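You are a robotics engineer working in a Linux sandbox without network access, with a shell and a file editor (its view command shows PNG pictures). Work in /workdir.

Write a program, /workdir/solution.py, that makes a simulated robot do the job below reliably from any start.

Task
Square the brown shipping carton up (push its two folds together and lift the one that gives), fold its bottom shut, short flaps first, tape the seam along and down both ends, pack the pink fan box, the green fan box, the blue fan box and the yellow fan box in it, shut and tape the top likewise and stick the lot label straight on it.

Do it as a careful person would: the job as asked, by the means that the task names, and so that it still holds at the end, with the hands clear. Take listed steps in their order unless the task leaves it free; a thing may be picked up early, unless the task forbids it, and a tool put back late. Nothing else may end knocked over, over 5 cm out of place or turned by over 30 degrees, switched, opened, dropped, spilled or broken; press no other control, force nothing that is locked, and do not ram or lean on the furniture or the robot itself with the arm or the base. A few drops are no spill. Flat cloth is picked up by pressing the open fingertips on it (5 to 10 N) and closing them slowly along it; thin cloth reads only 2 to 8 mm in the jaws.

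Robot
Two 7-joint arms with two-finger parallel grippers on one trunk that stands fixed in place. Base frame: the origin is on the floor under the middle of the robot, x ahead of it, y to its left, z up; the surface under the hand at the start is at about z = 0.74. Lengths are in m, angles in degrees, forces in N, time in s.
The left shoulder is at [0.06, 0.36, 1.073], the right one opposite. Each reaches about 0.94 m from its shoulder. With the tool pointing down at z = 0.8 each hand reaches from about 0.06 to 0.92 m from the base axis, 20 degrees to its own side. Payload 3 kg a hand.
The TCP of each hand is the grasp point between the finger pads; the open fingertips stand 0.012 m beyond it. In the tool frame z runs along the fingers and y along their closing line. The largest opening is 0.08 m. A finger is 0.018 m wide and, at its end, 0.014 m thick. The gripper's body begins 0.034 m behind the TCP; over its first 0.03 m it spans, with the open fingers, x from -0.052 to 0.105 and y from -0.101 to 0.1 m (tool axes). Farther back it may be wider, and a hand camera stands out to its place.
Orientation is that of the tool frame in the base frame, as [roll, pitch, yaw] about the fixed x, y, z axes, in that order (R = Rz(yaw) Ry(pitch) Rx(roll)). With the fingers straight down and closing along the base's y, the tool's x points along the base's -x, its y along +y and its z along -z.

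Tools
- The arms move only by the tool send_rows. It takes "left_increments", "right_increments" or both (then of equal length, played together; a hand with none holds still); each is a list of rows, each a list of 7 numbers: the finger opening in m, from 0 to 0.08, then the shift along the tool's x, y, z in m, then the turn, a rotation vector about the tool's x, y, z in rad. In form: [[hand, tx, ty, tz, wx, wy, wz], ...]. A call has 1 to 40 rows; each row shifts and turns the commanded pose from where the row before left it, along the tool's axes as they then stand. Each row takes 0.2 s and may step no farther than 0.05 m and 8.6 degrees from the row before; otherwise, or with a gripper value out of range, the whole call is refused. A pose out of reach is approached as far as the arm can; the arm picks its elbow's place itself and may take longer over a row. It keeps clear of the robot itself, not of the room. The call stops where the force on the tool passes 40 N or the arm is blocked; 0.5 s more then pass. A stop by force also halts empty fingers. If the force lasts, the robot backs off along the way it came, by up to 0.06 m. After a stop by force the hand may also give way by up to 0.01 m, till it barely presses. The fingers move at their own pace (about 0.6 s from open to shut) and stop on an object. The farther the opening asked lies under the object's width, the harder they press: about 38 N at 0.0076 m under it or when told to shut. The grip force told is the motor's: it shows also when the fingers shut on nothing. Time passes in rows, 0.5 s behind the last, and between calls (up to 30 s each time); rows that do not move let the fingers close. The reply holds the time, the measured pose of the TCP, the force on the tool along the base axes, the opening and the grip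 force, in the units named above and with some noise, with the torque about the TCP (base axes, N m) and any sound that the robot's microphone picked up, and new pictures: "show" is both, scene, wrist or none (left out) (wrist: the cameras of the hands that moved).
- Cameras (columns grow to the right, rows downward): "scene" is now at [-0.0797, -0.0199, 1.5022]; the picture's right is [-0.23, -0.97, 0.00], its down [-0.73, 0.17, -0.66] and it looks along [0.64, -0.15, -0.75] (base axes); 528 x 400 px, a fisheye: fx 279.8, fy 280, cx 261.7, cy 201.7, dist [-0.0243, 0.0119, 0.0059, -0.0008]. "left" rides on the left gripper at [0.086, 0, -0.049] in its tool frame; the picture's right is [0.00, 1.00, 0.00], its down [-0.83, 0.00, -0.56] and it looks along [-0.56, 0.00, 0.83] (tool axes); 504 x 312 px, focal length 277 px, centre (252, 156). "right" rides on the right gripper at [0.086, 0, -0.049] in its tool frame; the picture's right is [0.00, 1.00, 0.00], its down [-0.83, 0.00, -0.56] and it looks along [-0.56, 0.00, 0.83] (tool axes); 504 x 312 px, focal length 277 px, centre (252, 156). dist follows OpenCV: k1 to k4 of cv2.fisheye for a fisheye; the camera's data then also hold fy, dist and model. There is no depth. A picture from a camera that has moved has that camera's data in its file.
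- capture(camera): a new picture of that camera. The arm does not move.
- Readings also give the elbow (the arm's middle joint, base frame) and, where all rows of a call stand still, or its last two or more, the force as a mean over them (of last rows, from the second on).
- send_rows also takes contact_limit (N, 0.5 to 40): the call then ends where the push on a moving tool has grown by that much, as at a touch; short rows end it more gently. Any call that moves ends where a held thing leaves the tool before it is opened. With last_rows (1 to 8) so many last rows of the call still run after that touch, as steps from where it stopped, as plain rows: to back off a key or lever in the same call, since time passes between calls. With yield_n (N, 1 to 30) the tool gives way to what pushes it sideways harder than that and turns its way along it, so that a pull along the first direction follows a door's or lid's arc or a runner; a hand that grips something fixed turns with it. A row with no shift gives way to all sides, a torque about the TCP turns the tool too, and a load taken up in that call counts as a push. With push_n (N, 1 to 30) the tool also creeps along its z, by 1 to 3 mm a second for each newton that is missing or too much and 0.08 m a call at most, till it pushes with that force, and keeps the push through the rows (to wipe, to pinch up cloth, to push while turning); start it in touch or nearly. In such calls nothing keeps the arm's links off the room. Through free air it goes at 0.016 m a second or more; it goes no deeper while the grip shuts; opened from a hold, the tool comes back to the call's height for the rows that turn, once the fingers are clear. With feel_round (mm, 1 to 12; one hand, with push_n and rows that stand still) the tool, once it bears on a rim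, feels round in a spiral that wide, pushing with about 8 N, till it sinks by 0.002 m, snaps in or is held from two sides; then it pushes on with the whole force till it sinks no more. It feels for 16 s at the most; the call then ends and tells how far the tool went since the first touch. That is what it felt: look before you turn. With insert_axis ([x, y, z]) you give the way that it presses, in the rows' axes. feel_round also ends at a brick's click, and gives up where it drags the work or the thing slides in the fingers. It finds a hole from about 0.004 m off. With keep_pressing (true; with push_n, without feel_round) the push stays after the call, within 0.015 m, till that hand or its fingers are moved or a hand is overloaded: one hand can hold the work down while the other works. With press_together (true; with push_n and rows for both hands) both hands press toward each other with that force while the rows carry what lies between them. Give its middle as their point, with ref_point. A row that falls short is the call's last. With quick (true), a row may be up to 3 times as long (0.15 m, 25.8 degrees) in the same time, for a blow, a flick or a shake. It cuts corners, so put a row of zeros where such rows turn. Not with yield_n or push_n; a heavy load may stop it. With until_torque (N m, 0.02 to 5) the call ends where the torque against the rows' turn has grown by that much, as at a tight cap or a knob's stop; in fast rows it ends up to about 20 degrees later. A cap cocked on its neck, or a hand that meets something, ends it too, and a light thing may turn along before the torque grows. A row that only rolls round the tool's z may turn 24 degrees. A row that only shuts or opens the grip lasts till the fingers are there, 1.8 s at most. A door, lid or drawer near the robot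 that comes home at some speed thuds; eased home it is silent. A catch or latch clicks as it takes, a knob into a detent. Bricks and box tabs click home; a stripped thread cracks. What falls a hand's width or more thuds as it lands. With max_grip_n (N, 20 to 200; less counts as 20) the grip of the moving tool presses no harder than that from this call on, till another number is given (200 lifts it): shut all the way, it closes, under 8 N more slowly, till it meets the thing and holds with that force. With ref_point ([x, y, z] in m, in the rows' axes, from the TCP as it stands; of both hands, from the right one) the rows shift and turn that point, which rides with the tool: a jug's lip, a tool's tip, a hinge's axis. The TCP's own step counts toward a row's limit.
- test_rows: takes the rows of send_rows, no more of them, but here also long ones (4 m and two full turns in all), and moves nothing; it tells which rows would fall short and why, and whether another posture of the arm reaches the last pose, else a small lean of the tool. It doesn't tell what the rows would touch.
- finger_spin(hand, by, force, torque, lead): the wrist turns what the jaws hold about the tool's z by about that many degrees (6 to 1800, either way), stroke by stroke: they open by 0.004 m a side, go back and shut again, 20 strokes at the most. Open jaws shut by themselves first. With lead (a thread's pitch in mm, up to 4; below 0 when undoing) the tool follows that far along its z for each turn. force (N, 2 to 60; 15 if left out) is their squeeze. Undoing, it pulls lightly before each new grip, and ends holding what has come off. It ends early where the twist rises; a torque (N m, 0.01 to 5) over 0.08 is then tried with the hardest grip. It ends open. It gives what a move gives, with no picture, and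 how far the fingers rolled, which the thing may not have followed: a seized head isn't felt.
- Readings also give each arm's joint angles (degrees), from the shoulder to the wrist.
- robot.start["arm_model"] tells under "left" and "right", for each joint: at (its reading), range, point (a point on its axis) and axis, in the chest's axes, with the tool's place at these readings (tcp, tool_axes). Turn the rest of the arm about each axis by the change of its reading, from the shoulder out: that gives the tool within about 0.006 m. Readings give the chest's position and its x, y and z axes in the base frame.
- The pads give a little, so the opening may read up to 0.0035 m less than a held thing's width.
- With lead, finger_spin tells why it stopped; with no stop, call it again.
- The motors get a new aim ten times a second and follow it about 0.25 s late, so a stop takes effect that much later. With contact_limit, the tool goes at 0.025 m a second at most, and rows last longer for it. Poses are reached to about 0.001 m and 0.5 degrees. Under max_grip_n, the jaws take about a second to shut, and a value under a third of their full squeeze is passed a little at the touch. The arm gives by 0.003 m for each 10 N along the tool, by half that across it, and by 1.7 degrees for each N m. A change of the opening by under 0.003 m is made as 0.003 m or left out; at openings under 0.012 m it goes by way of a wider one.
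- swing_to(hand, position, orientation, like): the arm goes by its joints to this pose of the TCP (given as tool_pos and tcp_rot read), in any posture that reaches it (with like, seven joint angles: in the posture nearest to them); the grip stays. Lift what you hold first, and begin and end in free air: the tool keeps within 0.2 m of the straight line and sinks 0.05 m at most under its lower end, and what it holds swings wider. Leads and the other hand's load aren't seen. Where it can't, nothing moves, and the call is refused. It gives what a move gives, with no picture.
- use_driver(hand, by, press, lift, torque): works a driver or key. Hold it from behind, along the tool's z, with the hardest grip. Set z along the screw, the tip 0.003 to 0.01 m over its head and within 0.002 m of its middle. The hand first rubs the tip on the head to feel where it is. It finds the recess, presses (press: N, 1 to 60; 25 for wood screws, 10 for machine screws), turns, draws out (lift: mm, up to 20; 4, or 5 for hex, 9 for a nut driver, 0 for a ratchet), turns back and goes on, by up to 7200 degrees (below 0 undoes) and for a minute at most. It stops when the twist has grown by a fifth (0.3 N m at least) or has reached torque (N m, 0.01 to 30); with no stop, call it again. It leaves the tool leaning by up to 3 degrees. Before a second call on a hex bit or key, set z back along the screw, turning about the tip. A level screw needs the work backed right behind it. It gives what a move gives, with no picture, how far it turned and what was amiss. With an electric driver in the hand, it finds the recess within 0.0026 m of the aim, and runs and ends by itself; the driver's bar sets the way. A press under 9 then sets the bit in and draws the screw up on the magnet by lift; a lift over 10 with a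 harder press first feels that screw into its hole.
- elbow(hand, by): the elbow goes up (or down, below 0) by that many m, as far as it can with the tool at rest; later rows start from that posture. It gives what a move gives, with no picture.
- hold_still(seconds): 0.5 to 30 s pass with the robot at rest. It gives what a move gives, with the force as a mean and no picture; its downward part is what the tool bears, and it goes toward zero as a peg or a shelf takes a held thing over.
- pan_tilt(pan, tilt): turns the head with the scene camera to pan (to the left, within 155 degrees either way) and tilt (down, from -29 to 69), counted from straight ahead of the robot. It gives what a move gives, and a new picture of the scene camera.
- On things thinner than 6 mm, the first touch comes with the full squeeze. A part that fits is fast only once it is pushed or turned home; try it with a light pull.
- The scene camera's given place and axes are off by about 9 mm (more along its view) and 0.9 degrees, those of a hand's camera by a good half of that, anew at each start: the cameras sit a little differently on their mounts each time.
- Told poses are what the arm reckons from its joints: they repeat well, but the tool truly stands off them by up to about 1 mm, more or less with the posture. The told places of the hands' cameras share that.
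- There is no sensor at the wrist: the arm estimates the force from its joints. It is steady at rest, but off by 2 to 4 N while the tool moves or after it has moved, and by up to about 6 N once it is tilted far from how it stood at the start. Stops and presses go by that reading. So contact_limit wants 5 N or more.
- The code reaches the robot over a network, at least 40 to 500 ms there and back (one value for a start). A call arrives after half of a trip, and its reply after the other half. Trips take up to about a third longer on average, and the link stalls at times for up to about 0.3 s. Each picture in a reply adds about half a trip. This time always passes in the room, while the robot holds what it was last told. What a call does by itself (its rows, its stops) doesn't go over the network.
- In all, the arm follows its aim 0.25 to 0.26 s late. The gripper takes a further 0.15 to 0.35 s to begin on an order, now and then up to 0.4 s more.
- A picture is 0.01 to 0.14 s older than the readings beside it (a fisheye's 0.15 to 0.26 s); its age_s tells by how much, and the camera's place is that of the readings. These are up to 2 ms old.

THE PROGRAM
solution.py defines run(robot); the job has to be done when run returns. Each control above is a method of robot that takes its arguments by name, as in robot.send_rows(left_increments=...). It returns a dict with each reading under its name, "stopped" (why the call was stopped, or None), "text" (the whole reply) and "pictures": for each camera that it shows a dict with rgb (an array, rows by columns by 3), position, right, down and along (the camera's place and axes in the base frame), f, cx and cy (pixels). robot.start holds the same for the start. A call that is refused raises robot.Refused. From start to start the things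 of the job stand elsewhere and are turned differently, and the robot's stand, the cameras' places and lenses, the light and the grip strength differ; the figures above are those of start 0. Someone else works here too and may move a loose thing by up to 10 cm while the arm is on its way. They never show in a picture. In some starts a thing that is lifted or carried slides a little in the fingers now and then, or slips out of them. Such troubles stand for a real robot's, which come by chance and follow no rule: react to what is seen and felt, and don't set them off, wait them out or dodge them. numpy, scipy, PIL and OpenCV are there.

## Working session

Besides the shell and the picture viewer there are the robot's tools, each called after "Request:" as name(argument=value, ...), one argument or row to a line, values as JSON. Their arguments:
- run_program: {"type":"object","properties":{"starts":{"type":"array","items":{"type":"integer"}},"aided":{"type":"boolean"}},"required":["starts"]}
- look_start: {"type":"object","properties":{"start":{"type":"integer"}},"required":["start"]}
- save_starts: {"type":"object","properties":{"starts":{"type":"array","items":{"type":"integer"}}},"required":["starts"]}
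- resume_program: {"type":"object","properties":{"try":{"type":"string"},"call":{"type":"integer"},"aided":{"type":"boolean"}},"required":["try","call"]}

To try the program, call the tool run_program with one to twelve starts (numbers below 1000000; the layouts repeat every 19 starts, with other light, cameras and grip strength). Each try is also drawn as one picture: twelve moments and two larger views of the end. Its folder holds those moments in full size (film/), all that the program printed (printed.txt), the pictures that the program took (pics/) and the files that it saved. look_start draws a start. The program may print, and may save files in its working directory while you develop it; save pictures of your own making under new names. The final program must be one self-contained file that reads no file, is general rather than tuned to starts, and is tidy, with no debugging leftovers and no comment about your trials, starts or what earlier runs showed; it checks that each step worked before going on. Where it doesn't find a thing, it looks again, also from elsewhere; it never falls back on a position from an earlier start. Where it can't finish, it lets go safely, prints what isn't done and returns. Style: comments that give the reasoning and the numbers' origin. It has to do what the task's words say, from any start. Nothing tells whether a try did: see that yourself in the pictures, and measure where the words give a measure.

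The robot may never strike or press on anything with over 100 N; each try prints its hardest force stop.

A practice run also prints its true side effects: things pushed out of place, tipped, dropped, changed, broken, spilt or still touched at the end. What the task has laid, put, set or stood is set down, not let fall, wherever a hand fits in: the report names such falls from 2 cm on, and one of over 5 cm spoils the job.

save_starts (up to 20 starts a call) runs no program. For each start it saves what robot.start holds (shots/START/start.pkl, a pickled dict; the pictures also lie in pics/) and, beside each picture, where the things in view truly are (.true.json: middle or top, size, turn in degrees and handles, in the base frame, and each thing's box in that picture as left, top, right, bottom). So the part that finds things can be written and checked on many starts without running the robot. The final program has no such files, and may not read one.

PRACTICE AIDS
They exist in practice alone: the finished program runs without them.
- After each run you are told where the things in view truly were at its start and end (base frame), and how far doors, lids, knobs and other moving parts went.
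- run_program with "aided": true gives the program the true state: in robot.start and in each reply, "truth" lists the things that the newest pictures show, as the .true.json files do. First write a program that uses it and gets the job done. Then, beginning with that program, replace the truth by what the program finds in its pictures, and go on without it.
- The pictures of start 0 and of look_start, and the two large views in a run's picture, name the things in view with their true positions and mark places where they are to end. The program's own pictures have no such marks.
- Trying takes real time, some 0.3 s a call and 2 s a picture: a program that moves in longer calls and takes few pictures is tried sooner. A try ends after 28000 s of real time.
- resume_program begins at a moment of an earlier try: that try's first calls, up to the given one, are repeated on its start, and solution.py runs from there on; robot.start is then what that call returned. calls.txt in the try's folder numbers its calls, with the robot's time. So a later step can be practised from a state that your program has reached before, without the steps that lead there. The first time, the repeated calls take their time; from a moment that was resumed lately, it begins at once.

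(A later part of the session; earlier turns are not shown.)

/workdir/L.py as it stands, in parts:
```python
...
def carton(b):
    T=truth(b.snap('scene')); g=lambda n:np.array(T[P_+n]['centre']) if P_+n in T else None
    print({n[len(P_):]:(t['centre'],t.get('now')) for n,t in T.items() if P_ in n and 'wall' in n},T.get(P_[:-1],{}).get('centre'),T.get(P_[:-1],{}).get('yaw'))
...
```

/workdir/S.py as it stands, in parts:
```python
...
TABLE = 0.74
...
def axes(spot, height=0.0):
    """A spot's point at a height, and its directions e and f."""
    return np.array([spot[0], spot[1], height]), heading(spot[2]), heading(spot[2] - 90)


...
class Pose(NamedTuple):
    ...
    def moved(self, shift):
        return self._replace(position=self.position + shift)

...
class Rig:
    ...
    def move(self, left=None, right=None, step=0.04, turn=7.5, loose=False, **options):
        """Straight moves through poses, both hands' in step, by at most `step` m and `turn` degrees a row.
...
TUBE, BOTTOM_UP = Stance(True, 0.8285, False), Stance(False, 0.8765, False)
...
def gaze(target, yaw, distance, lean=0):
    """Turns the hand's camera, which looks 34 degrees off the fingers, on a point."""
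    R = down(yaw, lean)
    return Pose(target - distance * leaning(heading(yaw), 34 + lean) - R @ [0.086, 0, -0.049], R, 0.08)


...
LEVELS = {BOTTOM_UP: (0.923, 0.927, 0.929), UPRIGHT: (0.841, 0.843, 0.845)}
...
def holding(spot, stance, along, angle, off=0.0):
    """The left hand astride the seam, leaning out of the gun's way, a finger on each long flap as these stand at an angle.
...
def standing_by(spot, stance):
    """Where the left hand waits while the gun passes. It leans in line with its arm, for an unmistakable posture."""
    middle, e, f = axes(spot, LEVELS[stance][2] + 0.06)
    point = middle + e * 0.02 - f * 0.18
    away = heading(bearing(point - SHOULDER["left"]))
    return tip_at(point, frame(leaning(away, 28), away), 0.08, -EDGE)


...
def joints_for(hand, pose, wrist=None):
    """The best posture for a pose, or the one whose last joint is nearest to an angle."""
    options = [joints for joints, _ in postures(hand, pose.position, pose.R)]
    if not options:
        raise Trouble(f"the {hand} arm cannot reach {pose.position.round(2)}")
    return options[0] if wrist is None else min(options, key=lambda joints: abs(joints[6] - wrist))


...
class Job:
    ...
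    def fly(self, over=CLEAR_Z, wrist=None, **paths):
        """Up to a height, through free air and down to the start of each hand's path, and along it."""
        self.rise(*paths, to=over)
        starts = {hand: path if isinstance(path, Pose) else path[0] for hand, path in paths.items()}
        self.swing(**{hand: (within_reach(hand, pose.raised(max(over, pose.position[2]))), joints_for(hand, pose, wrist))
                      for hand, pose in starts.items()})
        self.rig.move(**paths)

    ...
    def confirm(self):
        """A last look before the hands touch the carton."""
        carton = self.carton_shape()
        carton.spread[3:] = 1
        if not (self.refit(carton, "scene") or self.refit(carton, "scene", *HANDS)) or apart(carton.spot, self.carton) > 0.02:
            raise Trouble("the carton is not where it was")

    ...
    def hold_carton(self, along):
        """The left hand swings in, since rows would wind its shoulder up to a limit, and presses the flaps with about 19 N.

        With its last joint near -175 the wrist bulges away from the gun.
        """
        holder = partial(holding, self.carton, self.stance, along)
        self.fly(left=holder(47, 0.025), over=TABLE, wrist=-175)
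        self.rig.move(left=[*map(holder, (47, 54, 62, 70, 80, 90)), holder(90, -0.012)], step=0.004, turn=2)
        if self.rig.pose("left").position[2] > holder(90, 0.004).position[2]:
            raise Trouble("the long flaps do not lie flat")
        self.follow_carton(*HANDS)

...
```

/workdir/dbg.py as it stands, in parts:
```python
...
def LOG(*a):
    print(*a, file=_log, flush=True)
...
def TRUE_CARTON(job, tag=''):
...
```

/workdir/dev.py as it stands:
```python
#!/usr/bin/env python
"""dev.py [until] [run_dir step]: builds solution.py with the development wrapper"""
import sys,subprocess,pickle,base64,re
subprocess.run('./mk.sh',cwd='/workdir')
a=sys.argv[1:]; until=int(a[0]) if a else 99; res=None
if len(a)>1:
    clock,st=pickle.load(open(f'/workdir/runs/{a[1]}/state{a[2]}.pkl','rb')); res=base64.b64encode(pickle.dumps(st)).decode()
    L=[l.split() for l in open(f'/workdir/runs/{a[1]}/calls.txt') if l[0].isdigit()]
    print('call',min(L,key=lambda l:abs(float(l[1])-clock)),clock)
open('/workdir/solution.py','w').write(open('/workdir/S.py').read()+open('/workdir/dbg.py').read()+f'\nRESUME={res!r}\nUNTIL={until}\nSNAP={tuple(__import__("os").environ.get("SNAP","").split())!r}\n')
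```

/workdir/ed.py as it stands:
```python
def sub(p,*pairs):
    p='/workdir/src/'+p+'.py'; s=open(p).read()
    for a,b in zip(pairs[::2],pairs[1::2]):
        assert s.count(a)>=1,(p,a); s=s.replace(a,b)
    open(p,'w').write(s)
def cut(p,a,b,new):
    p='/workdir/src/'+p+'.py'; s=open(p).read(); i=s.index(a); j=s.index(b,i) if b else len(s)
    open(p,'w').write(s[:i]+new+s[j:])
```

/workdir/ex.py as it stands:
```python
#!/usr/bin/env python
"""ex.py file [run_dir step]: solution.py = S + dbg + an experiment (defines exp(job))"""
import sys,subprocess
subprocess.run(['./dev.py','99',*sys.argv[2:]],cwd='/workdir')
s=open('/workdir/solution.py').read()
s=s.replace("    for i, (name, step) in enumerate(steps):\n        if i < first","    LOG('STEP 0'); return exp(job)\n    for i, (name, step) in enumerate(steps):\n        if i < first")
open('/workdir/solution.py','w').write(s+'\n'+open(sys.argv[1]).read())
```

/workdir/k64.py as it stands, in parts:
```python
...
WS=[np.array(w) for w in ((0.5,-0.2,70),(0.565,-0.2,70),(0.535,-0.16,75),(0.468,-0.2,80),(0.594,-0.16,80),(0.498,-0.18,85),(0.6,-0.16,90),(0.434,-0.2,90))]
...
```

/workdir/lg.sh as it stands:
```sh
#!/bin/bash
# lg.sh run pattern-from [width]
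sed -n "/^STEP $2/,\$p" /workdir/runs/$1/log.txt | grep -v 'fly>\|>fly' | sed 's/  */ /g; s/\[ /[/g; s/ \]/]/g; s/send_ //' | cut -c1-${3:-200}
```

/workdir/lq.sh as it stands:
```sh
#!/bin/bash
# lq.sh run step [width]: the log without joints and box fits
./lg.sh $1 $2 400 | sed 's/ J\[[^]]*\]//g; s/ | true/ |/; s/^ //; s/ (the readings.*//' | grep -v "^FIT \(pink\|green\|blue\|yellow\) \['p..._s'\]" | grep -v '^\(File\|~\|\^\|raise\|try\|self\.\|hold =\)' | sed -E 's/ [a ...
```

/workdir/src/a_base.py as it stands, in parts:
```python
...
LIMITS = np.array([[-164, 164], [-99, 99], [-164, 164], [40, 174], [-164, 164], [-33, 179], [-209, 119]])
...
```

Request:
resume_program(
  try="106_start25",
  call=163,
  aided=true,
)

```text
start 25: the program ran to its end; ended at 378 s after 38 calls; force stops 1, the hardest at 41 N; side effects: pk carton front bottom is still touched; picture: runs/107_start25/film.png
truly, at the start (base frame, m): pink fan box middle [0.647, 0.043, 0.759], turned 21.0 degrees; brown shipping carton inside top [0.636, -0.197, 0.828], turned -61.0 degrees; green fan box middle [0.615, 0.167, 0.759], turned 146.0 degrees; blue fan box middle [0.621, 0.346, 0.759], turned 123.0 degrees; yellow fan box middle [0.858, 0.215, 0.759], turned -4.0 degrees; lot label middle [0.799, 0.08, 0.815], turned -115.0 degrees; brown shipping carton left bottom flap middle [0.579, -0.188, 0.749], turned to 0.0 degrees (shut 90.0, open 0.0); brown shipping carton left wall middle [0.657, -0.144, 0.749], turned to 2.0 degrees (shut 90.0, open 0.0); brown shipping carton front bottom flap middle [0.593, -0.221, 0.742], turned to 0.0 degrees (shut 90.0, open 0.0); brown shipping carton left top flap middle [0.736, -0.1, 0.749], turned to 0.0 degrees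 (shut 90.0, open 0.0); brown shipping carton front top flap middle [0.756, -0.129, 0.742], turned to 0.0 degrees (shut 90.0, open 0.0); brown shipping carton back bottom flap middle [0.676, -0.369, 0.752], turned to 0.0 degrees (shut 90.0, open 0.0); brown shipping carton back wall middle [0.758, -0.323, 0.752], turned to 178.0 degrees (shut 90.0, open 0.0); brown shipping carton back top flap middle [0.839, -0.277, 0.752], turned to 0.0 degrees (shut 90.0, open 0.0); label feeder middle [0.823, 0.069, 0.777], turned -115.0 degrees
truly, at the end (base frame, m): brown shipping carton middle [0.508, -0.197, 0.877], turned -82.0 degrees; pink fan box middle [0.813, 0.321, 0.759], turned 0.0 degrees; brown shipping carton inside top [0.594, -0.185, 0.921], turned -82.0 degrees; green fan box middle [0.615, 0.167, 0.759], turned 146.0 degrees; blue fan box middle [0.621, 0.346, 0.759], turned 123.0 degrees; yellow fan box middle [0.858, 0.215, 0.759], turned -4.0 degrees; lot label middle [0.799, 0.08, 0.815], turned -115.0 degrees; brown shipping carton right bottom flap middle [0.607, -0.266, 0.924], turned to 89.8 degrees (shut 90.0, open 0.0); brown shipping carton front bottom flap middle [0.544, -0.193, 0.951], turned to 57.5 degrees (shut 90.0, open 0.0); brown shipping carton back bottom flap middle [0.65, -0.183, 0.958], turned to 45.8 degrees (shut 90.0, open 0.0); brown shipping carton right wall middle [0.611, -0.309, 0.876], turned to 88.0 degrees (shut 90.0, open 0.0); brown shipping carton left bottom flap middle [0.582, -0.11, 0.921], turned to 94.1 degrees (shut 90.0, open 0.0); brown shipping carton back wall middle [0.681, -0.179, 0.877], turned to 92.0 degrees (shut 90.0, open 0.0); brown shipping carton front top flap middle [0.509, -0.197, 0.783],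 turned to 1.3 degrees (shut 90.0, open 0.0); brown shipping carton left wall middle [0.577, -0.067, 0.877], turned to 88.0 degrees (shut 90.0, open 0.0); brown shipping carton left top flap middle [0.577, -0.067, 0.787], turned to 0.0 degrees (shut 90.0, open 0.0)
truly, parts that move: brown shipping carton left bottom flap turns from 90 (shut) to 0 (open) degrees: 0 at the start, 0 to 155.1 on the way, 94.1 at the end; brown shipping carton left wall turns from 90 (shut) to 0 (open) degrees: 2 at the start, 2 to 133.4 on the way, 88 at the end; brown shipping carton front bottom flap turns from 90 (shut) to 0 (open) degrees: 0 at the start, 0 to 80 on the way, 57.5 at the end; brown shipping carton left top flap turns from 90 (shut) to 0 (open) degrees: 0 at the start, 0 to 0 on the way, 0 at the end; brown shipping carton front top flap turns from 90 (shut) to 0 (open) degrees: 0 at the start, 0 to 2.4 on the way, 1.3 at the end; brown shipping carton back bottom flap turns from 90 (shut) to 0 (open) degrees: 0 at the start, 0 to 79.7 on the way, 45.8 at the end; brown shipping carton back wall turns from 90 (shut) to 0 (open) degrees: 178 at the start, 46.6 to 178 on the way, 92 at the end; brown shipping carton back top flap turns from 90 (shut) to 0 (open) degrees: 0 at the start, 0 to 2.7 on the way, 1.3 at the end
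```

```bash
cd /workdir && cat runs/107_start25/log.txt | cut -c1-200 | sed 's/ J\[[^]]*\]//g'; python - <<'EOF'
import cv2,glob,numpy as np
fs=sorted(glob.glob('/workdir/runs/107_start25/q*.png'))
ims=[cv2.imread(f) for f in fs]
ims=[ims[i] for i in (0,1,3,5,7,len(ims)-1)]
cv2.imwrite('/workdir/v/a.png',np.vstack([np.hstack(ims[:3]),np.hstack(ims[3:6])]))
EOF
```

```text
STEP 0
FIT card ['p000_s'] [ 0.5868 -0.1781 80.7631  2.9146 90.     48.4518 90.     47.5116] m0.87 n183 | true [0.5, -0.159, 0.876] -100.0 90 bbf=46.4 btf=1.8 bw=91.9 fbf=46.5 ftf=0.3 lbf=94.5 ltf=0.0 lw=88.
  350.8 swing exp>fly:1396 R [ 0.57  -0.376  1.1  ] F[-3  0 -2] o0.080   
  352.8 send_ exp>fly:1398 R [ 0.57  -0.376  1.026] F[-1 -3 -1] o0.080   
  356.1 swing exp>fly:1396 L [ 0.412 -0.128  1.1  ] F[ 0  0 -2] o0.080   
  358.4 send_ exp>fly:1398 L [ 0.413 -0.127  1.004] F[ 1  1 -1] o0.080   
  361.4 swing exp>fly:1396 L [ 0.57  -0.251  1.02 ] F[ 2  0 -1] o0.080   
  362.2 send_ exp>fly:1398 L [ 0.571 -0.251  1.02 ] F[ 2  0 -1] o0.080   
  364.4 send_ run>exp:2281 L [ 0.571 -0.251  0.994] F[2 1 0] o0.080   
     CARTON (47,) along -0.0259 across 0.0332 z 0.876 yaw 9.4 tilt 90 bbf=46.0 fbf=46.5 ftf=0.6
  365.8 send_ run>exp:2281 L [ 0.571 -0.251  0.988] F[ 2  0 -1] o0.071   
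     CARTON (54,) along -0.0259 across 0.0332 z 0.876 yaw 9.4 tilt 90 bbf=46.0 fbf=46.5 ftf=0.6
  367.5 send_ run>exp:2281 L [ 0.571 -0.251  0.979] F[ 0  1 -1] o0.063   
     CARTON (62,) along -0.0259 across 0.0332 z 0.876 yaw 9.4 tilt 90 bbf=46.0 fbf=46.5 ftf=0.6
  369.3 send_ run>exp:2281 L [ 0.571 -0.251  0.974] F[2 0 0] o0.060   
     CARTON (66,) along -0.0261 across 0.0322 z 0.876 yaw 9.4 tilt 90 bbf=46.0 fbf=46.5 ftf=0.8
  370.6 send_ run>exp:2281 L [ 0.571 -0.251  0.97 ] F[3 0 2] o0.057   
     CARTON (70,) along -0.0274 across 0.0253 z 0.876 yaw 11.4 tilt 90 bbf=46.0 fbf=50.2 ftf=2.4
  372.4 send_ run>exp:2281 L [ 0.571 -0.251  0.965] F[0 1 3] o0.054   
     CARTON (75,) along -0.0308 across 0.0178 z 0.877 yaw 16.4 tilt 90 bbf=46.0 fbf=58.5 ftf=1.7
  373.8 send_ run>exp:2281 L [ 0.57  -0.25   0.964] F[ 0  4 12] o0.055   
     CARTON (80,) along -0.0321 across 0.0160 z 0.877 yaw 17.4 tilt 90 bbf=46.0 fbf=60.0 ftf=1.3
  375.2 send_ run>exp:2281 L [ 0.57  -0.25   0.963] F[-1  7 21] o0.055   
     CARTON (85,) along -0.0335 across 0.0142 z 0.877 yaw 18.4 tilt 90 bbf=46.0 fbf=60.1 ftf=1.3
  376.5 send_ run>exp:2281 L [ 0.57  -0.25   0.963] F[ 0 10 31] o0.055   
     CARTON (90,) along -0.0335 across 0.0142 z 0.877 yaw 18.4 tilt 90 bbf=46.0 fbf=60.2 ftf=1.0
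  378.0 send_ run>exp:2281 L [ 0.57  -0.25   0.964] F[1 1 0] o0.058   STOP stopped in row 2 (left hand): the force on the tool passed its limit at 41 N (the readi
T a move ended early (stopped in row 2 (left hand): the force on the tool passed its limit at 41 N (the readings are from after the stop); the commanded pose is now the measured one)
     CARTON (90, -0.006) along -0.0323 across 0.0150 z 0.877 yaw 18.4 tilt 90 bbf=45.8 fbf=57.4 ftf=1.3
```

View /workdir/v/a.png

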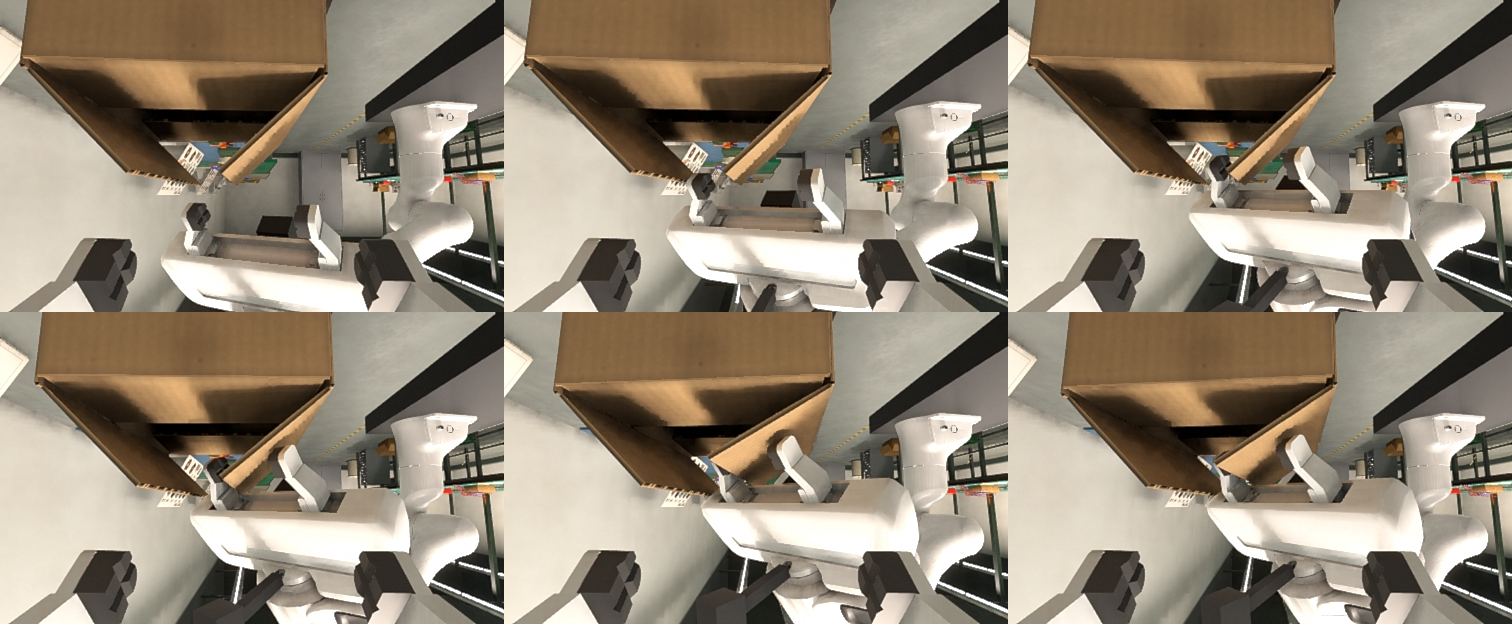

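```bash
cd /workdir && grep -h "swing\|fly:1398" runs/107_start25/log.txt | cut -c1-160; cat k64.py | head -50; cat > x71.py <<'EOF'
def SHOT(job, tag, cam='right'):
    c = job.rig.robot.capture(camera=cam); cv2.imwrite(f"q{tag}.png", c['pictures'][cam]['rgb'][:, :, ::-1])
def exp(job):
    rig = job.rig
    job.confirm()
    m, e, f = axes(job.carton, 0.965)
    holder = partial(holding, job.carton, job.stance, -0.075)
    job.fly(right=gaze(m - e * 0.075, job.carton[2] + 10, 0.22, 48)); TRUE_CARTON(job, 'right')
    job.fly(left=standing_by(job.carton, job.stance)); TRUE_CARTON(job, 'standby')
    job.fly(left=[holder(47, 0.025).moved(-f * 0.13)], over=TABLE, wrist=-175); TRUE_CARTON(job, 'swung')
    rig.move(left=holder(47, 0.025), step=0.03); TRUE_CARTON(job, 'in')
    SHOT(job, '00')
    for i, key in enumerate([(47,), (54,), (62,), (66,), (70,), (75,), (80,), (85,), (90,), (90, -0.012)]):
        try: rig.move(left=holder(*key), step=0.004, turn=2)
        except Trouble as t: LOG('T', t); break
        finally: TRUE_CARTON(job, str(key)); SHOT(job, '%02d' % (i + 1))
EOF
./ex.py x71.py 106_start25 5
```

```text
  350.8 swing exp>fly:1396 R [ 0.57  -0.376  1.1  ] F[-3  0 -2] o0.080 J[ -75    0   58  119   46   82 -123]   
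  352.8 send_ exp>fly:1398 R [ 0.57  -0.376  1.026] F[-1 -3 -1] o0.080 J[ -77   10   62  124   40   70 -124]   
  356.1 swing exp>fly:1396 L [ 0.412 -0.128  1.1  ] F[ 0  0 -2] o0.080 J[  83   -4  -29  128   -3   27 -178]   
  358.4 send_ exp>fly:1398 L [ 0.413 -0.127  1.004] F[ 1  1 -1] o0.080 J[  81    6  -26  133    8   14 -186]   
  361.4 swing exp>fly:1396 L [ 0.57  -0.251  1.02 ] F[ 2  0 -1] o0.080 J[   9   46   48   91  -43   21 -173]   
  362.2 send_ exp>fly:1398 L [ 0.571 -0.251  1.02 ] F[ 2  0 -1] o0.080 J[   9   46   49   90  -43   21 -174]   
from k35 import *
hold=np.array((85,-0.13,0.002))
WS=[np.array(w) for w in ((0.5,-0.2,70),(0.565,-0.2,70),(0.535,-0.16,75),(0.468,-0.2,80),(0.594,-0.16,80),(0.498,-0.18,85),(0.6,-0.16,90),(0.434,-0.2,90))]
def gp(A,B): return (np.linalg.norm(A[:,None,:3]-B[None,:,:3],axis=2)-A[:,3:4]-B[None,:,3]).min()
def gunpts(pr):
    P=[(x,-0.017,0,0.016) for x in np.arange(-0.14,-0.02,0.015)]+[(x,y,0.029,0.004) for x in np.arange(-0.02,0.155,0.012) for y in np.arange(-0.06,0.03,0.012)]
    P+=[(0.036+0.032*cosd(a),0.0105+0.032*sind(a),0,0.026) for a in range(0,360,30)]+[(0.1415,-0.0505,z,0.012) for z in (-0.015,0,0.015)]
    P=np.array(P); h=gun_holding(hold)
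    return np.column_stack([(P[:,:3]-h.position)@h.R@pr.R.T+pr.position,P[:,3]])
def left(p,wrist=-175):
    q=joints_for('left',p,wrist); return np.concatenate([hand_spheres(*p),arm_spheres('left',q)]),q
if __name__=='__main__':
  for key,nearer in (((0.19,0,-72),-0.035),((0.19,0,-72),-0.07),((0.2,0,-78),-0.08),((0.19,0.0,-72),-0.1)):
    for yaw,h in ((50,0.075),(38,0.075),(38,0.05),(30,0.075)):
        r=[]
        for w in WS:
            for st in LEVELS:
                pr=rolling(w,st,hold,*key).moved(-nearer*axes(w)[2]); S,q=left(holding(w,st,h,-0.075,yaw)); R,e=filled(('right',pr))
                r.append((gp(S,gunpts(pr)),gp(S,R),e*8,np.minimum(q-LIMITS[:,0],LIMITS[:,1]-q).min(),gap(gunpts(pr),leaflet_blocks(np.array([0.8,-0.3,0])))))
        r=np.array(r); print(key,nearer,yaw,h,'min',r.min(0).round(3),'med',np.median(r,0).round(3))
call ['163', '347.8', 's', 'send_rows'] 347.8
```

Request:
resume_program(
  try="106_start25",
  call=163,
  aided=true,
)

```text
start 25: the program ran to its end; ended at 380 s after 43 calls; force stops 0; side effects: pk carton back bottom is still touched; pk carton front bottom is still touched; picture: runs/108_start25/film.png
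truly, at the start (base frame, m): pink fan box middle [0.647, 0.043, 0.759], turned 21.0 degrees; brown shipping carton inside top [0.636, -0.197, 0.828], turned -61.0 degrees; green fan box middle [0.615, 0.167, 0.759], turned 146.0 degrees; blue fan box middle [0.621, 0.346, 0.759], turned 123.0 degrees; yellow fan box middle [0.858, 0.215, 0.759], turned -4.0 degrees; lot label middle [0.799, 0.08, 0.815], turned -115.0 degrees; brown shipping carton left bottom flap middle [0.579, -0.188, 0.749], turned to 0.0 degrees (shut 90.0, open 0.0); brown shipping carton left wall middle [0.657, -0.144, 0.749], turned to 2.0 degrees (shut 90.0, open 0.0); brown shipping carton front bottom flap middle [0.593, -0.221, 0.742], turned to 0.0 degrees (shut 90.0, open 0.0); brown shipping carton left top flap middle [0.736, -0.1, 0.749], turned to 0.0 degrees (shut 90.0, open 0.0); brown shipping carton front top flap middle [0.756, -0.129, 0.742], turned to 0.0 degrees (shut 90.0, open 0.0); brown shipping carton back bottom flap middle [0.676, -0.369, 0.752], turned to 0.0 degrees (shut 90.0, open 0.0); brown shipping carton back wall middle [0.758, -0.323, 0.752], turned to 178.0 degrees (shut 90.0, open 0.0); brown shipping carton back top flap middle [0.839, -0.277, 0.752], turned to 0.0 degrees (shut 90.0, open 0.0); label feeder middle [0.823, 0.069, 0.777], turned -115.0 degrees
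truly, at the end (base frame, m): brown shipping carton middle [0.5, -0.158, 0.876], turned -101.0 degrees; brown shipping carton inside top [0.585, -0.175, 0.921], turned -101.0 degrees; green fan box middle [0.615, 0.167, 0.759], turned 146.0 degrees; yellow fan box middle [0.858, 0.215, 0.759], turned -4.0 degrees; lot label middle [0.799, 0.08, 0.815], turned -115.0 degrees; brown shipping carton right bottom flap middle [0.571, -0.255, 0.923], turned to 90.8 degrees (shut 90.0, open 0.0); brown shipping carton right wall middle [0.562, -0.297, 0.876], turned to 88.3 degrees (shut 90.0, open 0.0); brown shipping carton back bottom flap middle [0.627, -0.188, 0.927], turned to 90.3 degrees (shut 90.0, open 0.0); brown shipping carton front bottom flap middle [0.542, -0.166, 0.927], turned to 90.3 degrees (shut 90.0, open 0.0); brown shipping carton back wall middle [0.669, -0.196, 0.876], turned to 91.7 degrees (shut 90.0, open 0.0); brown shipping carton left bottom flap middle [0.598, -0.099, 0.92], turned to 94.5 degrees (shut 90.0, open 0.0); brown shipping carton right top flap middle [0.562, -0.297, 0.787], turned to -0.0 degrees (shut 90.0, open 0.0); brown shipping carton front top flap middle [0.501, -0.159, 0.783], turned to 1.7 degrees (shut 90.0, open 0.0); brown shipping carton left wall middle [0.608, -0.057, 0.876], turned to 88.3 degrees (shut 90.0, open 0.0); brown shipping carton left top flap middle [0.608, -0.057, 0.787], turned to 0.0 degrees (shut 90.0, open 0.0); red tape gun middle [0.738, -0.561, 0.769], turned 20.0 degrees
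truly, parts that move: brown shipping carton left bottom flap turns from 90 (shut) to 0 (open) degrees: 0 at the start, 0 to 94.5 on the way, 94.5 at the end; brown shipping carton left wall turns from 90 (shut) to 0 (open) degrees: 2 at the start, 2 to 88.3 on the way, 88.3 at the end; brown shipping carton front bottom flap turns from 90 (shut) to 0 (open) degrees: 0 at the start, 0 to 90.3 on the way, 90.3 at the end; brown shipping carton left top flap turns from 90 (shut) to 0 (open) degrees: 0 at the start, 0 to 0 on the way, 0 at the end; brown shipping carton front top flap turns from 90 (shut) to 0 (open) degrees: 0 at the start, 0 to 2.3 on the way, 1.7 at the end; brown shipping carton back bottom flap turns from 90 (shut) to 0 (open) degrees: 0 at the start, 0 to 90.3 on the way, 90.3 at the end; brown shipping carton back wall turns from 90 (shut) to 0 (open) degrees: 178 at the start, 91.7 to 178 on the way, 91.7 at the end; brown shipping carton back top flap turns from 90 (shut) to 0 (open) degrees: 0 at the start, 0 to 0 on the way, 0 at the end
```

```bash
cd /workdir && cat runs/108_start25/log.txt | cut -c1-170; python - <<'EOF'
import cv2,glob,numpy as np
fs=sorted(glob.glob('/workdir/runs/108_start25/q*.png'))
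ims=[cv2.imread(f) for f in fs]
ims=[ims[i] for i in (0,1,3,5,7,len(ims)-1)]
cv2.imwrite('/workdir/v/a.png',np.vstack([np.hstack(ims[:3]),np.hstack(ims[3:6])]))
EOF
```

```text
STEP 0
FIT card ['p000_s'] [ 0.587  -0.1781 80.6475  2.8289 90.     48.4552 90.     47.6569] m0.85 n181 | true [0.5, -0.159, 0.876] -100.0 90 bbf=46.4 bw=91.9 fbf=46.5 lbf=94.5 
  350.8 swing exp>fly:1396 R [ 0.57  -0.376  1.1  ] F[-3  0 -2] o0.080 J[ -75    0   58  119   46   82 -123]   
  352.8 send_ exp>fly:1398 R [ 0.57  -0.376  1.026] F[-1 -2 -1] o0.080 J[ -77   10   63  125   40   70 -124]   
     CARTON right along 0.0036 across 0.0003 z 0.876 yaw 0.4 tilt 90 bbf=46.4 fbf=46.5 ftf=0.3
  356.2 swing exp>fly:1396 L [ 0.412 -0.128  1.1  ] F[ 0  0 -2] o0.080 J[  84   -4  -29  128   -4   27 -177]   
  358.8 send_ exp>fly:1398 L [ 0.412 -0.128  1.004] F[2 1 1] o0.080 J[  81    6  -26  133    9   13 -186]   
     CARTON standby along 0.0036 across 0.0003 z 0.876 yaw 0.4 tilt 90 bbf=46.4 fbf=46.5 ftf=0.3
  361.5 swing exp>fly:1396 L [ 0.443 -0.228  1.019] F[ 2  0 -1] o0.080 J[  22   23   34  117  -24    5 -173]   
  362.4 send_ exp>fly:1398 L [ 0.443 -0.228  1.019] F[ 2  0 -1] o0.080 J[  22   23   34  117  -24    5 -173]   
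     CARTON swung along 0.0036 across 0.0003 z 0.876 yaw 0.4 tilt 90 bbf=46.4 fbf=46.5 ftf=0.3
  364.2 send_ run>exp:2279 L [ 0.571 -0.251  1.019] F[2 0 0] o0.080 J[  18   40   37   92  -25   17 -184]   
     CARTON in along 0.0036 across 0.0003 z 0.876 yaw 0.4 tilt 90 bbf=46.4 fbf=46.5 ftf=0.3
  366.5 send_ run>exp:2282 L [ 0.57  -0.251  0.996] F[3 0 1] o0.080 J[  18   42   36   93  -26   14 -184]   
     CARTON (47,) along 0.0036 across 0.0003 z 0.876 yaw 0.4 tilt 90 bbf=47.0 fbf=46.7 ftf=0.4
  367.9 send_ run>exp:2282 L [ 0.57  -0.25   0.988] F[2 1 2] o0.071 J[  24   40   29   94  -27   12 -175]   
     CARTON (54,) along 0.0034 across -0.0007 z 0.877 yaw 0.4 tilt 90 bbf=53.6 fbf=53.5 ftf=0.8
  369.6 send_ run>exp:2282 L [ 0.571 -0.25   0.981] F[3 2 4] o0.063 J[  31   39   20   94  -29   10 -164]   
     CARTON (62,) along 0.0034 across -0.0007 z 0.876 yaw 0.4 tilt 90 bbf=60.4 fbf=61.2 ftf=1.1
  371.4 send_ run>exp:2282 L [ 0.571 -0.25   0.976] F[3 1 3] o0.060 J[  34   39   16   94  -30   10 -159]   
     CARTON (66,) along 0.0034 across -0.0007 z 0.876 yaw 0.4 tilt 90 bbf=64.4 fbf=64.8 ftf=1.1
  372.7 send_ run>exp:2282 L [ 0.571 -0.251  0.972] F[2 0 4] o0.057 J[  39   38   10   94  -29    9 -156]   
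     CARTON (70,) along 0.0044 across -0.0009 z 0.876 yaw 0.4 tilt 90 bbf=68.1 fbf=68.7 ftf=1.3
  374.6 send_ run>exp:2282 L [ 0.571 -0.25   0.966] F[2 0 5] o0.054 J[  43   38    6   94  -30    9 -150]   
     CARTON (75,) along 0.0044 across -0.0009 z 0.876 yaw 0.4 tilt 90 bbf=72.6 fbf=73.0 ftf=1.2
  375.9 send_ run>exp:2282 L [ 0.571 -0.25   0.961] F[4 2 6] o0.054 J[  46   39    2   93  -31    9 -145]   
     CARTON (80,) along 0.0044 across -0.0009 z 0.876 yaw 0.4 tilt 90 bbf=76.7 fbf=77.4 ftf=1.5
  377.1 send_ run>exp:2282 L [ 0.571 -0.25   0.955] F[3 2 7] o0.054 J[  48   39    0   93  -32    9 -143]   
     CARTON (85,) along 0.0044 across -0.0009 z 0.876 yaw -0.6 tilt 90 bbf=81.6 fbf=82.0 ftf=2.0
  378.4 send_ run>exp:2282 L [ 0.571 -0.25   0.948] F[3 1 7] o0.054 J[  49   40   -2   93  -32    8 -141]   
     CARTON (90,) along 0.0044 across -0.0009 z 0.876 yaw -0.6 tilt 90 bbf=86.9 fbf=87.1 ftf=2.3
  379.9 send_ run>exp:2282 L [ 0.572 -0.251  0.944] F[ 3  1 17] o0.054 J[  50   41   -3   93  -33    7 -140]   
     CARTON (90, -0.012) along 0.0046 across 0.0001 z 0.876 yaw -0.6 tilt 90 bbf=90.3 fbf=90.3 ftf=1.7
```

```bash
cd /workdir && cat > k65.py <<'EOF'
from k64 import *
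import pickle
for d in (0.11,0.13,0.15):
  for w in WS:
    out=[]
    for st in LEVELS:
      for along in (-0.075,0.06):
        p=holding(w,st,along,47,0.025).moved(-axes(w)[2]*d)
        try:
            q=joints_for('left',p,-175); out.append((int(np.minimum(q-LIMITS[:,0],LIMITS[:,1]-q).min()),q.round().astype(int).tolist()) if along<0 and st==BOTTOM_UP else (int(np.minimum(q-LIMITS[:,0],LIMITS[:,1]-q).min()),int(q[6])))
        except Trouble: out.append(None)
    print(d,w,out)
EOF
python k65.py; sed -n 148,197p src/a_base.py
```

```text
0.11 [ 0.5 -0.2 70. ] [(35, [11, 22, 49, 123, -30, 4, -174]), (35, -174), (25, -174), (23, -174)]
0.11 [ 0.565 -0.2   70.   ] [(35, [3, 33, 55, 115, -40, 11, -174]), (35, -174), (32, -174), (34, -174)]
0.11 [ 0.535 -0.16  75.   ] [(35, [8, 21, 48, 125, -28, 3, -174]), (35, -174), (24, -174), (22, -174)]
0.11 [ 0.468 -0.2   80.   ] [(34, [60, 15, 4, 124, -7, 1, -174]), (29, -174), (23, -174), (15, -174)]
0.11 [ 0.594 -0.16  80.   ] [(35, [15, 25, 39, 116, -27, 6, -174]), (35, -174), (29, -174), (25, -174)]
0.11 [ 0.498 -0.18  85.   ] [(34, [66, 16, -4, 122, -4, 2, -174]), (28, -174), (24, -174), (15, -174)]
0.11 [ 0.6  -0.16 90.  ] [(35, [46, 23, 7, 111, -9, 6, -174]), (32, -174), (29, -174), (20, -174)]
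0.11 [ 0.434 -0.2   90.   ] [(35, [108, 22, -40, 121, 14, 4, -174]), (28, -174), (27, -174), (15, -174)]
0.13 [ 0.5 -0.2 70. ] [(35, [11, 19, 49, 127, -28, 2, -174]), (33, -174), (23, -174), (21, -174)]
0.13 [ 0.565 -0.2   70.   ] [(35, [3, 29, 54, 119, -37, 8, -174]), (35, -174), (29, -174), (30, -174)]
0.13 [ 0.535 -0.16  75.   ] [(34, [8, 18, 48, 128, -26, 2, -174]), (31, -174), (23, -174), (19, -174)]
0.13 [ 0.468 -0.2   80.   ] [(33, [68, 14, -3, 126, -5, 0, -174]), (27, -174), (22, -174), (14, -174)]
0.13 [ 0.594 -0.16  80.   ] [(35, [17, 22, 37, 119, -25, 5, -174]), (35, -174), (27, -174), (22, -174)]
0.13 [ 0.498 -0.18  85.   ] [(34, [74, 15, -11, 124, -2, 1, -174]), (27, -174), (23, -174), (14, -174)]
0.13 [ 0.6  -0.16 90.  ] [(35, [52, 22, 3, 114, -7, 5, -174]), (31, -174), (28, -174), (19, -174)]
0.13 [ 0.434 -0.2   90.   ] [(35, [115, 22, -45, 122, 17, 4, -174]), (26, -174), (27, -174), (14, -174)]
0.15 [ 0.5 -0.2 70. ] [(33, [12, 16, 50, 130, -25, 1, -174]), (30, -174), (22, -174), (18, -174)]
0.15 [ 0.565 -0.2   70.   ] [(35, [3, 26, 54, 122, -35, 6, -174]), (35, -174), (27, -174), (27, -174)]
0.15 [ 0.535 -0.16  75.   ] [(33, [8, 15, 49, 131, -23, 0, -174]), (28, -174), (21, -174), (17, -174)]
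0.15 [ 0.468 -0.2   80.   ] [(32, [78, 12, -11, 128, -2, 0, -174]), (24, -174), (22, -174), (13, -174)]
0.15 [ 0.594 -0.16  80.   ] [(35, [19, 19, 36, 122, -22, 3, -174]), (34, -174), (25, -174), (20, -174)]
0.15 [ 0.498 -0.18  85.   ] [(33, [84, 14, -19, 127, 1, 0, -174]), (25, -174), (23, -174), (13, -174)]
0.15 [ 0.6  -0.16 90.  ] [(35, [58, 20, -2, 116, -5, 4, -174]), (30, -174), (27, -174), (17, -174)]
0.15 [ 0.434 -0.2   90.   ] [(35, [122, 23, -50, 123, 20, 4, -174]), (25, -174), (27, -174), (14, -174)]
def postures(hand, position, R):
    """All joint angles that give a tool pose, the best first, each with its least distance from a limit.

    The last joint is swept through its range; the other six then follow in closed form.
    """
    def dot(a, b):
        return (a * b).sum(-1, keepdims=True)

    sign = -SIDE[hand]
    l1, l2 = math.hypot(UPPER_ARM, ELBOW_OFFSET), math.hypot(FOREARM, ELBOW_OFFSET)
    bend1, bend2 = math.atan2(ELBOW_OFFSET, UPPER_ARM), math.atan2(ELBOW_OFFSET, FOREARM)
    j7 = np.radians(np.tile(np.arange(-207, 119, 3.0), 2))[:, None]
    branch = np.repeat([1, -1], len(j7) // 2)[:, None]
    x6 = np.cos(j7) * R[:, 0] - sign * np.sin(j7) * R[:, 1]
    y6 = np.cross(R[:, 2], x6)
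    reach = position - TOOL_LENGTH * R[:, 2] + WRIST_OFFSET * x6 - SHOULDER[hand]
    length = np.sqrt(dot(reach, reach))
    reach = reach / length
    with np.errstate(invalid="ignore", divide="ignore"):
        j4 = np.pi - np.arccos((l1 ** 2 + l2 ** 2 - length ** 2) / (2 * l1 * l2)) + bend1 + bend2
        slope = np.arccos((l2 ** 2 + length ** 2 - l1 ** 2) / (2 * l2 * length)) + bend2
        across = y6 - reach * dot(y6, reach)
        size = np.sqrt(dot(across, across))
        share = dot(reach, y6) / np.tan(slope) / size
        to_elbow = (share * across + branch * np.sqrt(1 - share ** 2) * np.cross(reach, across)) / size
    z4, y4 = np.cos(slope) * reach - np.sin(slope) * to_elbow, np.cross(to_elbow, reach)
    x4 = np.cross(y4, z4)
    z3 = np.cos(j4) * z4 - np.sin(j4) * x4
    j1, j2 = np.arctan2(z3[:, 1:2], z3[:, :1]), np.arccos(np.clip(z3[:, 2:], -1, 1))
    j3 = np.arctan2(y4[:, 2:], -np.cross(y4, z3)[:, 2:])
    j5, j6 = np.arctan2(-dot(y6, x4), dot(y6, y4)), np.arctan2(-dot(z4, x6), dot(z4, R[:, 2]))
    back = np.pi * (abs(j3) > np.pi / 2)
    q = np.degrees(np.hstack([sign * wrap(j1 + back, 2 * np.pi), np.cos(back) * j2, sign * wrap(j3 + back, 2 * np.pi),
                              j4, sign * j5, j6, j7]))
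    margin = np.minimum(q - LIMITS[:, 0], LIMITS[:, 1] - q).min(1)
    swivel = np.degrees(np.arcsin(np.minimum(abs(y4[:, 2]), 1)))
    good = np.flatnonzero((margin > 0) & (to_elbow[:, 2] > 0) & (swivel < 55))
    # An upright elbow keeps the arms apart and off the work; nearness to a limit weighs three times as much.
    order = good[np.argsort(swivel[good] + 3 * np.maximum(0, 30 - margin[good]))]
    return list(zip(q[order], margin[order]))


def unlike(joints, other):
    """How much two postures differ. The first and third joints count together: with the upper arm upright they are one."""
    change = joints - other
    return abs(change[0] + change[2]) + abs(change[4:]).sum()


def posture(hand, position, R):
    return next(iter(postures(hand, position, R)), (None, -1))
```

```bash
cd /workdir && python - <<'EOF'
from ed import *
sub('g_job','''        """The left hand swings in, since rows would wind its shoulder up to a limit, and presses the flaps with about 19 N.

        With its last joint near -175 the wrist bulges away from the gun.
        """
        holder = partial(holding, self.carton, self.stance, along)
        self.fly(left=holder(47, 0.025), over=TABLE, wrist=-175)
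''','''        """The left hand presses the long flaps down with about 19 N.

        It first swings into a posture whose wrist bulges away from the gun; a swing sags, so that is done beside the carton.
        """
        holder = partial(holding, self.carton, self.stance, along)
        self.fly(left=[holder(47, 0.025).moved(-axes(self.carton)[2] * out) for out in (0.13, 0)], over=TABLE, wrist=-175)
''')
EOF
./lg.sh 106_start26 5 250 | tail -22 | cut -c1-220; echo; ./lq.sh 106_start24 5 200 | grep -n "" | sed -n '1,200p' | grep -i "pick_gun\|measure_hold\|FIT gun\|LETGO\|return_gun" | cut -c1-190 | tail -48
```

```text
 442.3 attempt>tape:1984 R [0.691 -0.682 1.074] F[1 1 -6] o0.022 J[-59 26 37 91 -10 56 -29] 
 446.5 tape>measure_hold:1875 R [0.29 -0.544 1.205] F[1 -1 -3] o0.022 J[-80 -36 17 131 30 112 -47] 
 451.1 tape>measure_hold:1878 L [0.399 -0.166 1.348] F[-1 -2 -2] o0.080 J[52 8 0 71 16 87 -52] R [0.357 -0.386 1.274] F[0 -1 -3] o0.022 J[-68 -42 25 122 40 124 -41] 
 454.2 tape>measure_hold:1880 L [0.578 -0.022 1.146] F[0 -1 0] o0.080 J[40 14 -6 90 10 75 -78] R [0.29 -0.544 1.205] F[0 0 -4] o0.022 J[-80 -35 17 130 30 113 -47] 
FIT gun ['p053_l'] [82.5203 -0.1313 0.0023] m0.52 n64 | true [0.36, -0.297, 1.177] 86.0 88 TRUEHOLD 83.3 -0.1308 0.0015
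FIT card ['p054_s'] [0.5184 -0.2019 70.8921 0.8854 87.9409 48.05 83.1429 47.3268] m0.94 n188 | true [0.435, -0.171, 0.876] -109.0 90 bbf=46.9 btf=0.0 bw=91.1 fbf=46.2 ftf=1.2 lbf=90.3 ltf=0.0 lw=88.9 rbf=90.7 rtf=0.0 rw=
 465.5 tape>tape_from_left:1959 R [0.627 -0.094 1.206] F[0 1 -4] o0.022 J[-96 -43 84 88 62 99 12] 
 475.5 start_strip>hold_carton:1927 L [0.492 -0.27 0.963] F[-3 0 1] o0.065 J[29 38 26 98 -62 12 -129] STOP stopped in row 29 (left hand): the force on the tool passed its limit at 48 N (the readings are from after the st
LETGO run_path>.Trouble: a move ended early (stopped in row 29 (left hand): the force on the tool passed its limit at 48 N (the readings are from after the stop); the commanded pose is now the measured one) ['tape:1993',
 476.9 attempt>let_go:1412 L [0.479 -0.254 0.995] F[-3 0 -3] o0.052 J[26 32 29 104 -60 12 -130] 
 478.1 rise>glide:1383 R [0.626 -0.095 1.3] F[0 1 -5] o0.022 J[-105 -38 88 70 60 108 20] 
 480.6 withdraw_gun>release_carton:1935 L [0.357 -0.212 1.027] F[-3 -2 -2] o0.052 J[27 12 32 124 -63 10 -116] 
 482.2 release_carton>glide:1383 L [0.352 -0.126 1.001] F[-3 -2 -2] o0.080 J[3 1 56 140 -6 11 -175] 
 REFUSED swing_to the robot refused a call (it found no way there; nothing moved)
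 REFUSED swing_to the robot refused a call (it found no way there; nothing moved)
 REFUSED swing_to the robot refused a call (it found no way there; nothing moved)
 REFUSED swing_to the robot refused a call (it found no way there; nothing moved)
 REFUSED swing_to the robot refused a call (it found no way there; nothing moved)
 REFUSED swing_to the robot refused a call (it found no way there; nothing moved)
 REFUSED swing_to the robot refused a call (it found no way there; nothing moved)
 REFUSED swing_to the robot refused a call (it found no way there; nothing moved)
TROUBLE the right arm finds no way to [0.67 -0.68 1.3]

8:367.6 pick_gun:1865 R [0.823 -0.566 1.013] F[-1 1 -3] o0.022 
9:369.5 pick_gun:1866 R [0.822 -0.566 1.013] F[-1 2 -3] o0.022 G26 
11:375.9 measure_hold:1875 R [0.414 -0.553 1.207] F[1 2 -4] o0.022 
12:380.7 measure_hold:1878 L [0.398 -0.166 1.348] F[-1 0 1] o0.080 R [0.361 -0.386 1.277] F[1 1 -4] o0.022 
13:383.9 measure_hold:1880 L [0.614 0.006 1.146] F[-2 0 0] o0.080 R [0.414 -0.553 1.207] F[0 2 -3] o0.022 
14:FIT gun ['p043_l'] [83.379 -0.1302 0.0028] m0.69 n83 | [0.361, -0.298, 1.181] 88.0 89 TRUEHOLD 83.7 -0.1292 0.0023
18:LETGO .Trouble: a move ended early (stopped in row 29 (left hand): the force on the tool passed its limit at 46 N
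23:419.8 return_gun:1891 R [0.82 -0.567 1.052] F[-2 1 -1] o0.022 
24:422.2 return_gun:1893 R [0.82 -0.567 1.02] F[-1 1 -1] o0.022 
25:424.0 return_gun:1894 R [0.82 -0.567 1.02] F[-1 1 -2] o0.022 G27 
26:431.3 return_gun:1895 R [0.613 -0.616 0.775] F[-3 1 9] o0.022 
27:434.3 return_gun:1896 R [0.613 -0.616 0.776] F[-2 1 3] o0.050 G0 
42:FIT gun ['p052_r', 'p053_s'] [0.731 -0.5726 12.7117] m0.91 n232 | [0.731, -0.572, 0.769] 13.0 0 
44:FIT gun ['p054_r', 'p055_s'] [0.7304 -0.5726 12.823] m0.82 n107 | [0.731, -0.572, 0.769] 13.0 0 
45:505.9 pick_gun:1862 R [0.611 -0.618 0.769] F[-2 1 3] o0.050 
46:509.0 pick_gun:1863 R [0.611 -0.617 0.769] F[-2 1 4] o0.022 G18 
47:510.9 pick_gun:1865 R [0.626 -0.614 0.832] F[-2 1 0] o0.009 STOP stopped in row 8 (right hand): the held thing left the tool; the commanded pose is now the measured one
48:513.5 pick_gun:1869 R [0.626 -0.614 0.832] F[-2 1 1] o0.050 G0 
51:FIT gun ['p056_r', 'p057_s'] [0.7321 -0.58 12.8058] m0.89 n237 | [0.732, -0.579, 0.769] 13.0 0 
53:FIT gun ['p058_r', 'p059_s'] [0.7317 -0.5801 13.0413] m0.81 n108 | [0.732, -0.579, 0.769] 13.0 0 
54:528.5 pick_gun:1862 R [0.612 -0.623 0.769] F[-2 1 2] o0.050 
55:531.5 pick_gun:1863 R [0.612 -0.624 0.769] F[0 0 2] o0.022 G18 
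56:538.8 pick_gun:1865 R [0.823 -0.576 1.012] F[-2 1 -3] o0.022 
57:540.6 pick_gun:1866 R [0.823 -0.576 1.012] F[-1 1 -3] o0.022 G26 
59:546.2 measure_hold:1875 R [0.423 -0.559 1.208] F[1 0 -4] o0.022 
60:551.0 measure_hold:1878 L [0.398 -0.167 1.347] F[0 -1 0] o0.080 R [0.361 -0.388 1.278] F[1 1 -4] o0.022 
61:554.2 measure_hold:1880 L [0.602 0.009 1.146] F[0 0 -1] o0.080 R [0.423 -0.559 1.207] F[1 1 -3] o0.022 
62:FIT gun ['p060_l'] [83.1373 -0.1306 0.0033] m0.67 n83 | [0.362, -0.298, 1.182] 87.0 89 TRUEHOLD 83.2 -0.1300 0.0028
66:LETGO .Trouble: a move ended early (stopped in row 29 (left hand): the force on the tool passed its limit at 45 N
71:588.1 return_gun:1891 R [0.819 -0.567 1.053] F[-1 1 -2] o0.022 
72:590.5 return_gun:1893 R [0.819 -0.568 1.02] F[-1 2 -3] o0.022 
73:592.3 return_gun:1894 R [0.819 -0.568 1.02] F[-1 2 -3] o0.022 G26 
74:599.5 return_gun:1895 R [0.612 -0.616 0.775] F[-2 0 8] o0.022 
75:602.8 return_gun:1896 R [0.612 -0.616 0.776] F[-1 0 1] o0.050 G0 
90:FIT gun ['p069_r', 'p070_s'] [0.7311 -0.5728 12.6224] m0.92 n233 | [0.731, -0.572, 0.769] 13.0 0 
92:FIT gun ['p071_r', 'p072_s'] [0.7307 -0.5732 12.9124] m0.82 n108 | [0.731, -0.572, 0.769] 13.0 0 
93:673.6 pick_gun:1862 R [0.613 -0.617 0.768] F[-1 1 2] o0.050 
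94:676.4 pick_gun:1863 R [0.613 -0.617 0.768] F[-1 1 2] o0.022 G19 
95:683.6 pick_gun:1865 R [0.822 -0.569 1.014] F[-2 1 -2] o0.022 
96:685.5 pick_gun:1866 R [0.822 -0.569 1.013] F[-2 1 -2] o0.022 G27 
98:689.6 measure_hold:1875 R [0.573 -0.564 1.157] F[0 1 1] o0.000 thud STOP stopped in row 11 (right hand): the held thing left the tool; the commanded pose is now the measured one
99:LETGO <run_path>.Dropped: a move ended early (stopped in row 11 (right hand): the held thing left the tool; the commanded pose is now the measured one) ['tape:1985', 'measure_hold:1875', 
112:FIT gun ['p080_r', 'p081_s'] [0.9429 -0.4194 43.1752] m0.15 n25 | [0.623, -0.377, 0.767] -23.0 176 
114:FIT gun ['p082_s'] [0.8556 -0.2003 80.0136] m0.05 n6 | [0.623, -0.377, 0.767] -23.0 176 
117:FIT gun ['p085_l'] [0.9912 -0.1681 50.4481] m0.03 n2 | [0.623, -0.377, 0.767] -23.0 176 
120:FIT gun ['p087_r'] [0.5688 -0.3417 121.2491] m0.14 n20 | [0.623, -0.377, 0.767] -23.0 176 
122:FIT gun ['p088_r'] [1.0058 -0.0111 62.] m0.00 n0 | [0.623, -0.377, 0.767] -23.0 176 
124:LETGO <run_path>.Trouble: the tape gun was not found ['tape:1983', 'pick_gun:1856', 'sight_gun:1846']
```

```bash
cd /workdir && grep -H "left the tool" runs/0[7-9]*/log.txt runs/1*/log.txt | grep -v LETGO | grep -v "fold_short_top\|lay_in:.*o0.0[0-9]* *J.*STOP.*xx" | sed 's/ J\[[^]]*\]//g; s/runs\///; s/\/log.txt: */ /; s/STOP stopped in//; s/: the held.*//' | cut -c1-150 | grep -v "fold_\|raise_fold" | tail -40; ls runs | sed 's/.*_start//' | sort -n | uniq -c | tr '\n' ' '
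```

```text
071_start9 967.4 send_ lay_in>carry_box:1442 L [0.574 0.31  0.933] F[ 0  0 -1] o0.040   row 9 (left hand)
074_start3 439.0 send_ exp>pick_gun:1705 R [ 0.52  -0.594  0.895] F[ 1  0 -2] o0.017   row 14 (right hand)
077_start1 427.5 send_ let_go>return_gun:1771 R [ 0.556 -0.446  1.118] F[0 1 1] o0.000 thud   row 15 (right hand)
078_start1 698.8 send_ tape>return_gun:1771 R [ 0.578 -0.595  1.016] F[ 0 -1  3] o0.012    row 20 (right hand)
085_start26 536.0 send_ rise>glide:1357 R [ 0.521 -0.707  1.066] F[ 0  0 -2] o0.010    row 3 (right hand)
090_start19 339.1 send_ exp>pick_gun:1826 R [ 0.638 -0.745  0.846] F[0 1 1] o0.000    row 9 (right hand)
091_start19 393.4 send_ run>exp:2204 R [ 0.585 -0.077  1.154] F[0 1 1] o0.000 thud   row 5 (right hand)
095_start19 454.6 send_ exp>measure_hold:1840 L [ 0.519 -0.097  1.211] F[ 1  1 -2] o0.080 R [ 0.15  -0.36   1.232] F[-2  2  2] o0.000 thud   row 4 (ri
096_start19 341.3 send_ exp>pick_gun:1827 R [ 0.693 -0.737  0.933] F[0 0 1] o0.000    row 20 (right hand)
097_start19 480.4 send_ tape>pick_gun:1826 R [ 0.671 -0.743  0.862] F[0 0 2] o0.000    row 11 (right hand)
098_start19 939.3 send_ tape>return_gun:1851 R [ 0.781 -0.712  1.121] F[0 0 1] o0.000 thud   row 19 (right hand)
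106_start24 510.9 send_ tape>pick_gun:1865 R [ 0.626 -0.614  0.832] F[-2  1  0] o0.009    row 8 (right hand)
106_start24 689.6 send_ tape>measure_hold:1875 R [ 0.573 -0.564  1.157] F[0 1 1] o0.000 thud   row 11 (right hand)
      3 0      10 1       2 2      11 3      64 4       1 6       4 9       1 16      13 19       4 21       2 24       4 25       4 26       3 27       1 28       1 29       3 32       8 35 
```

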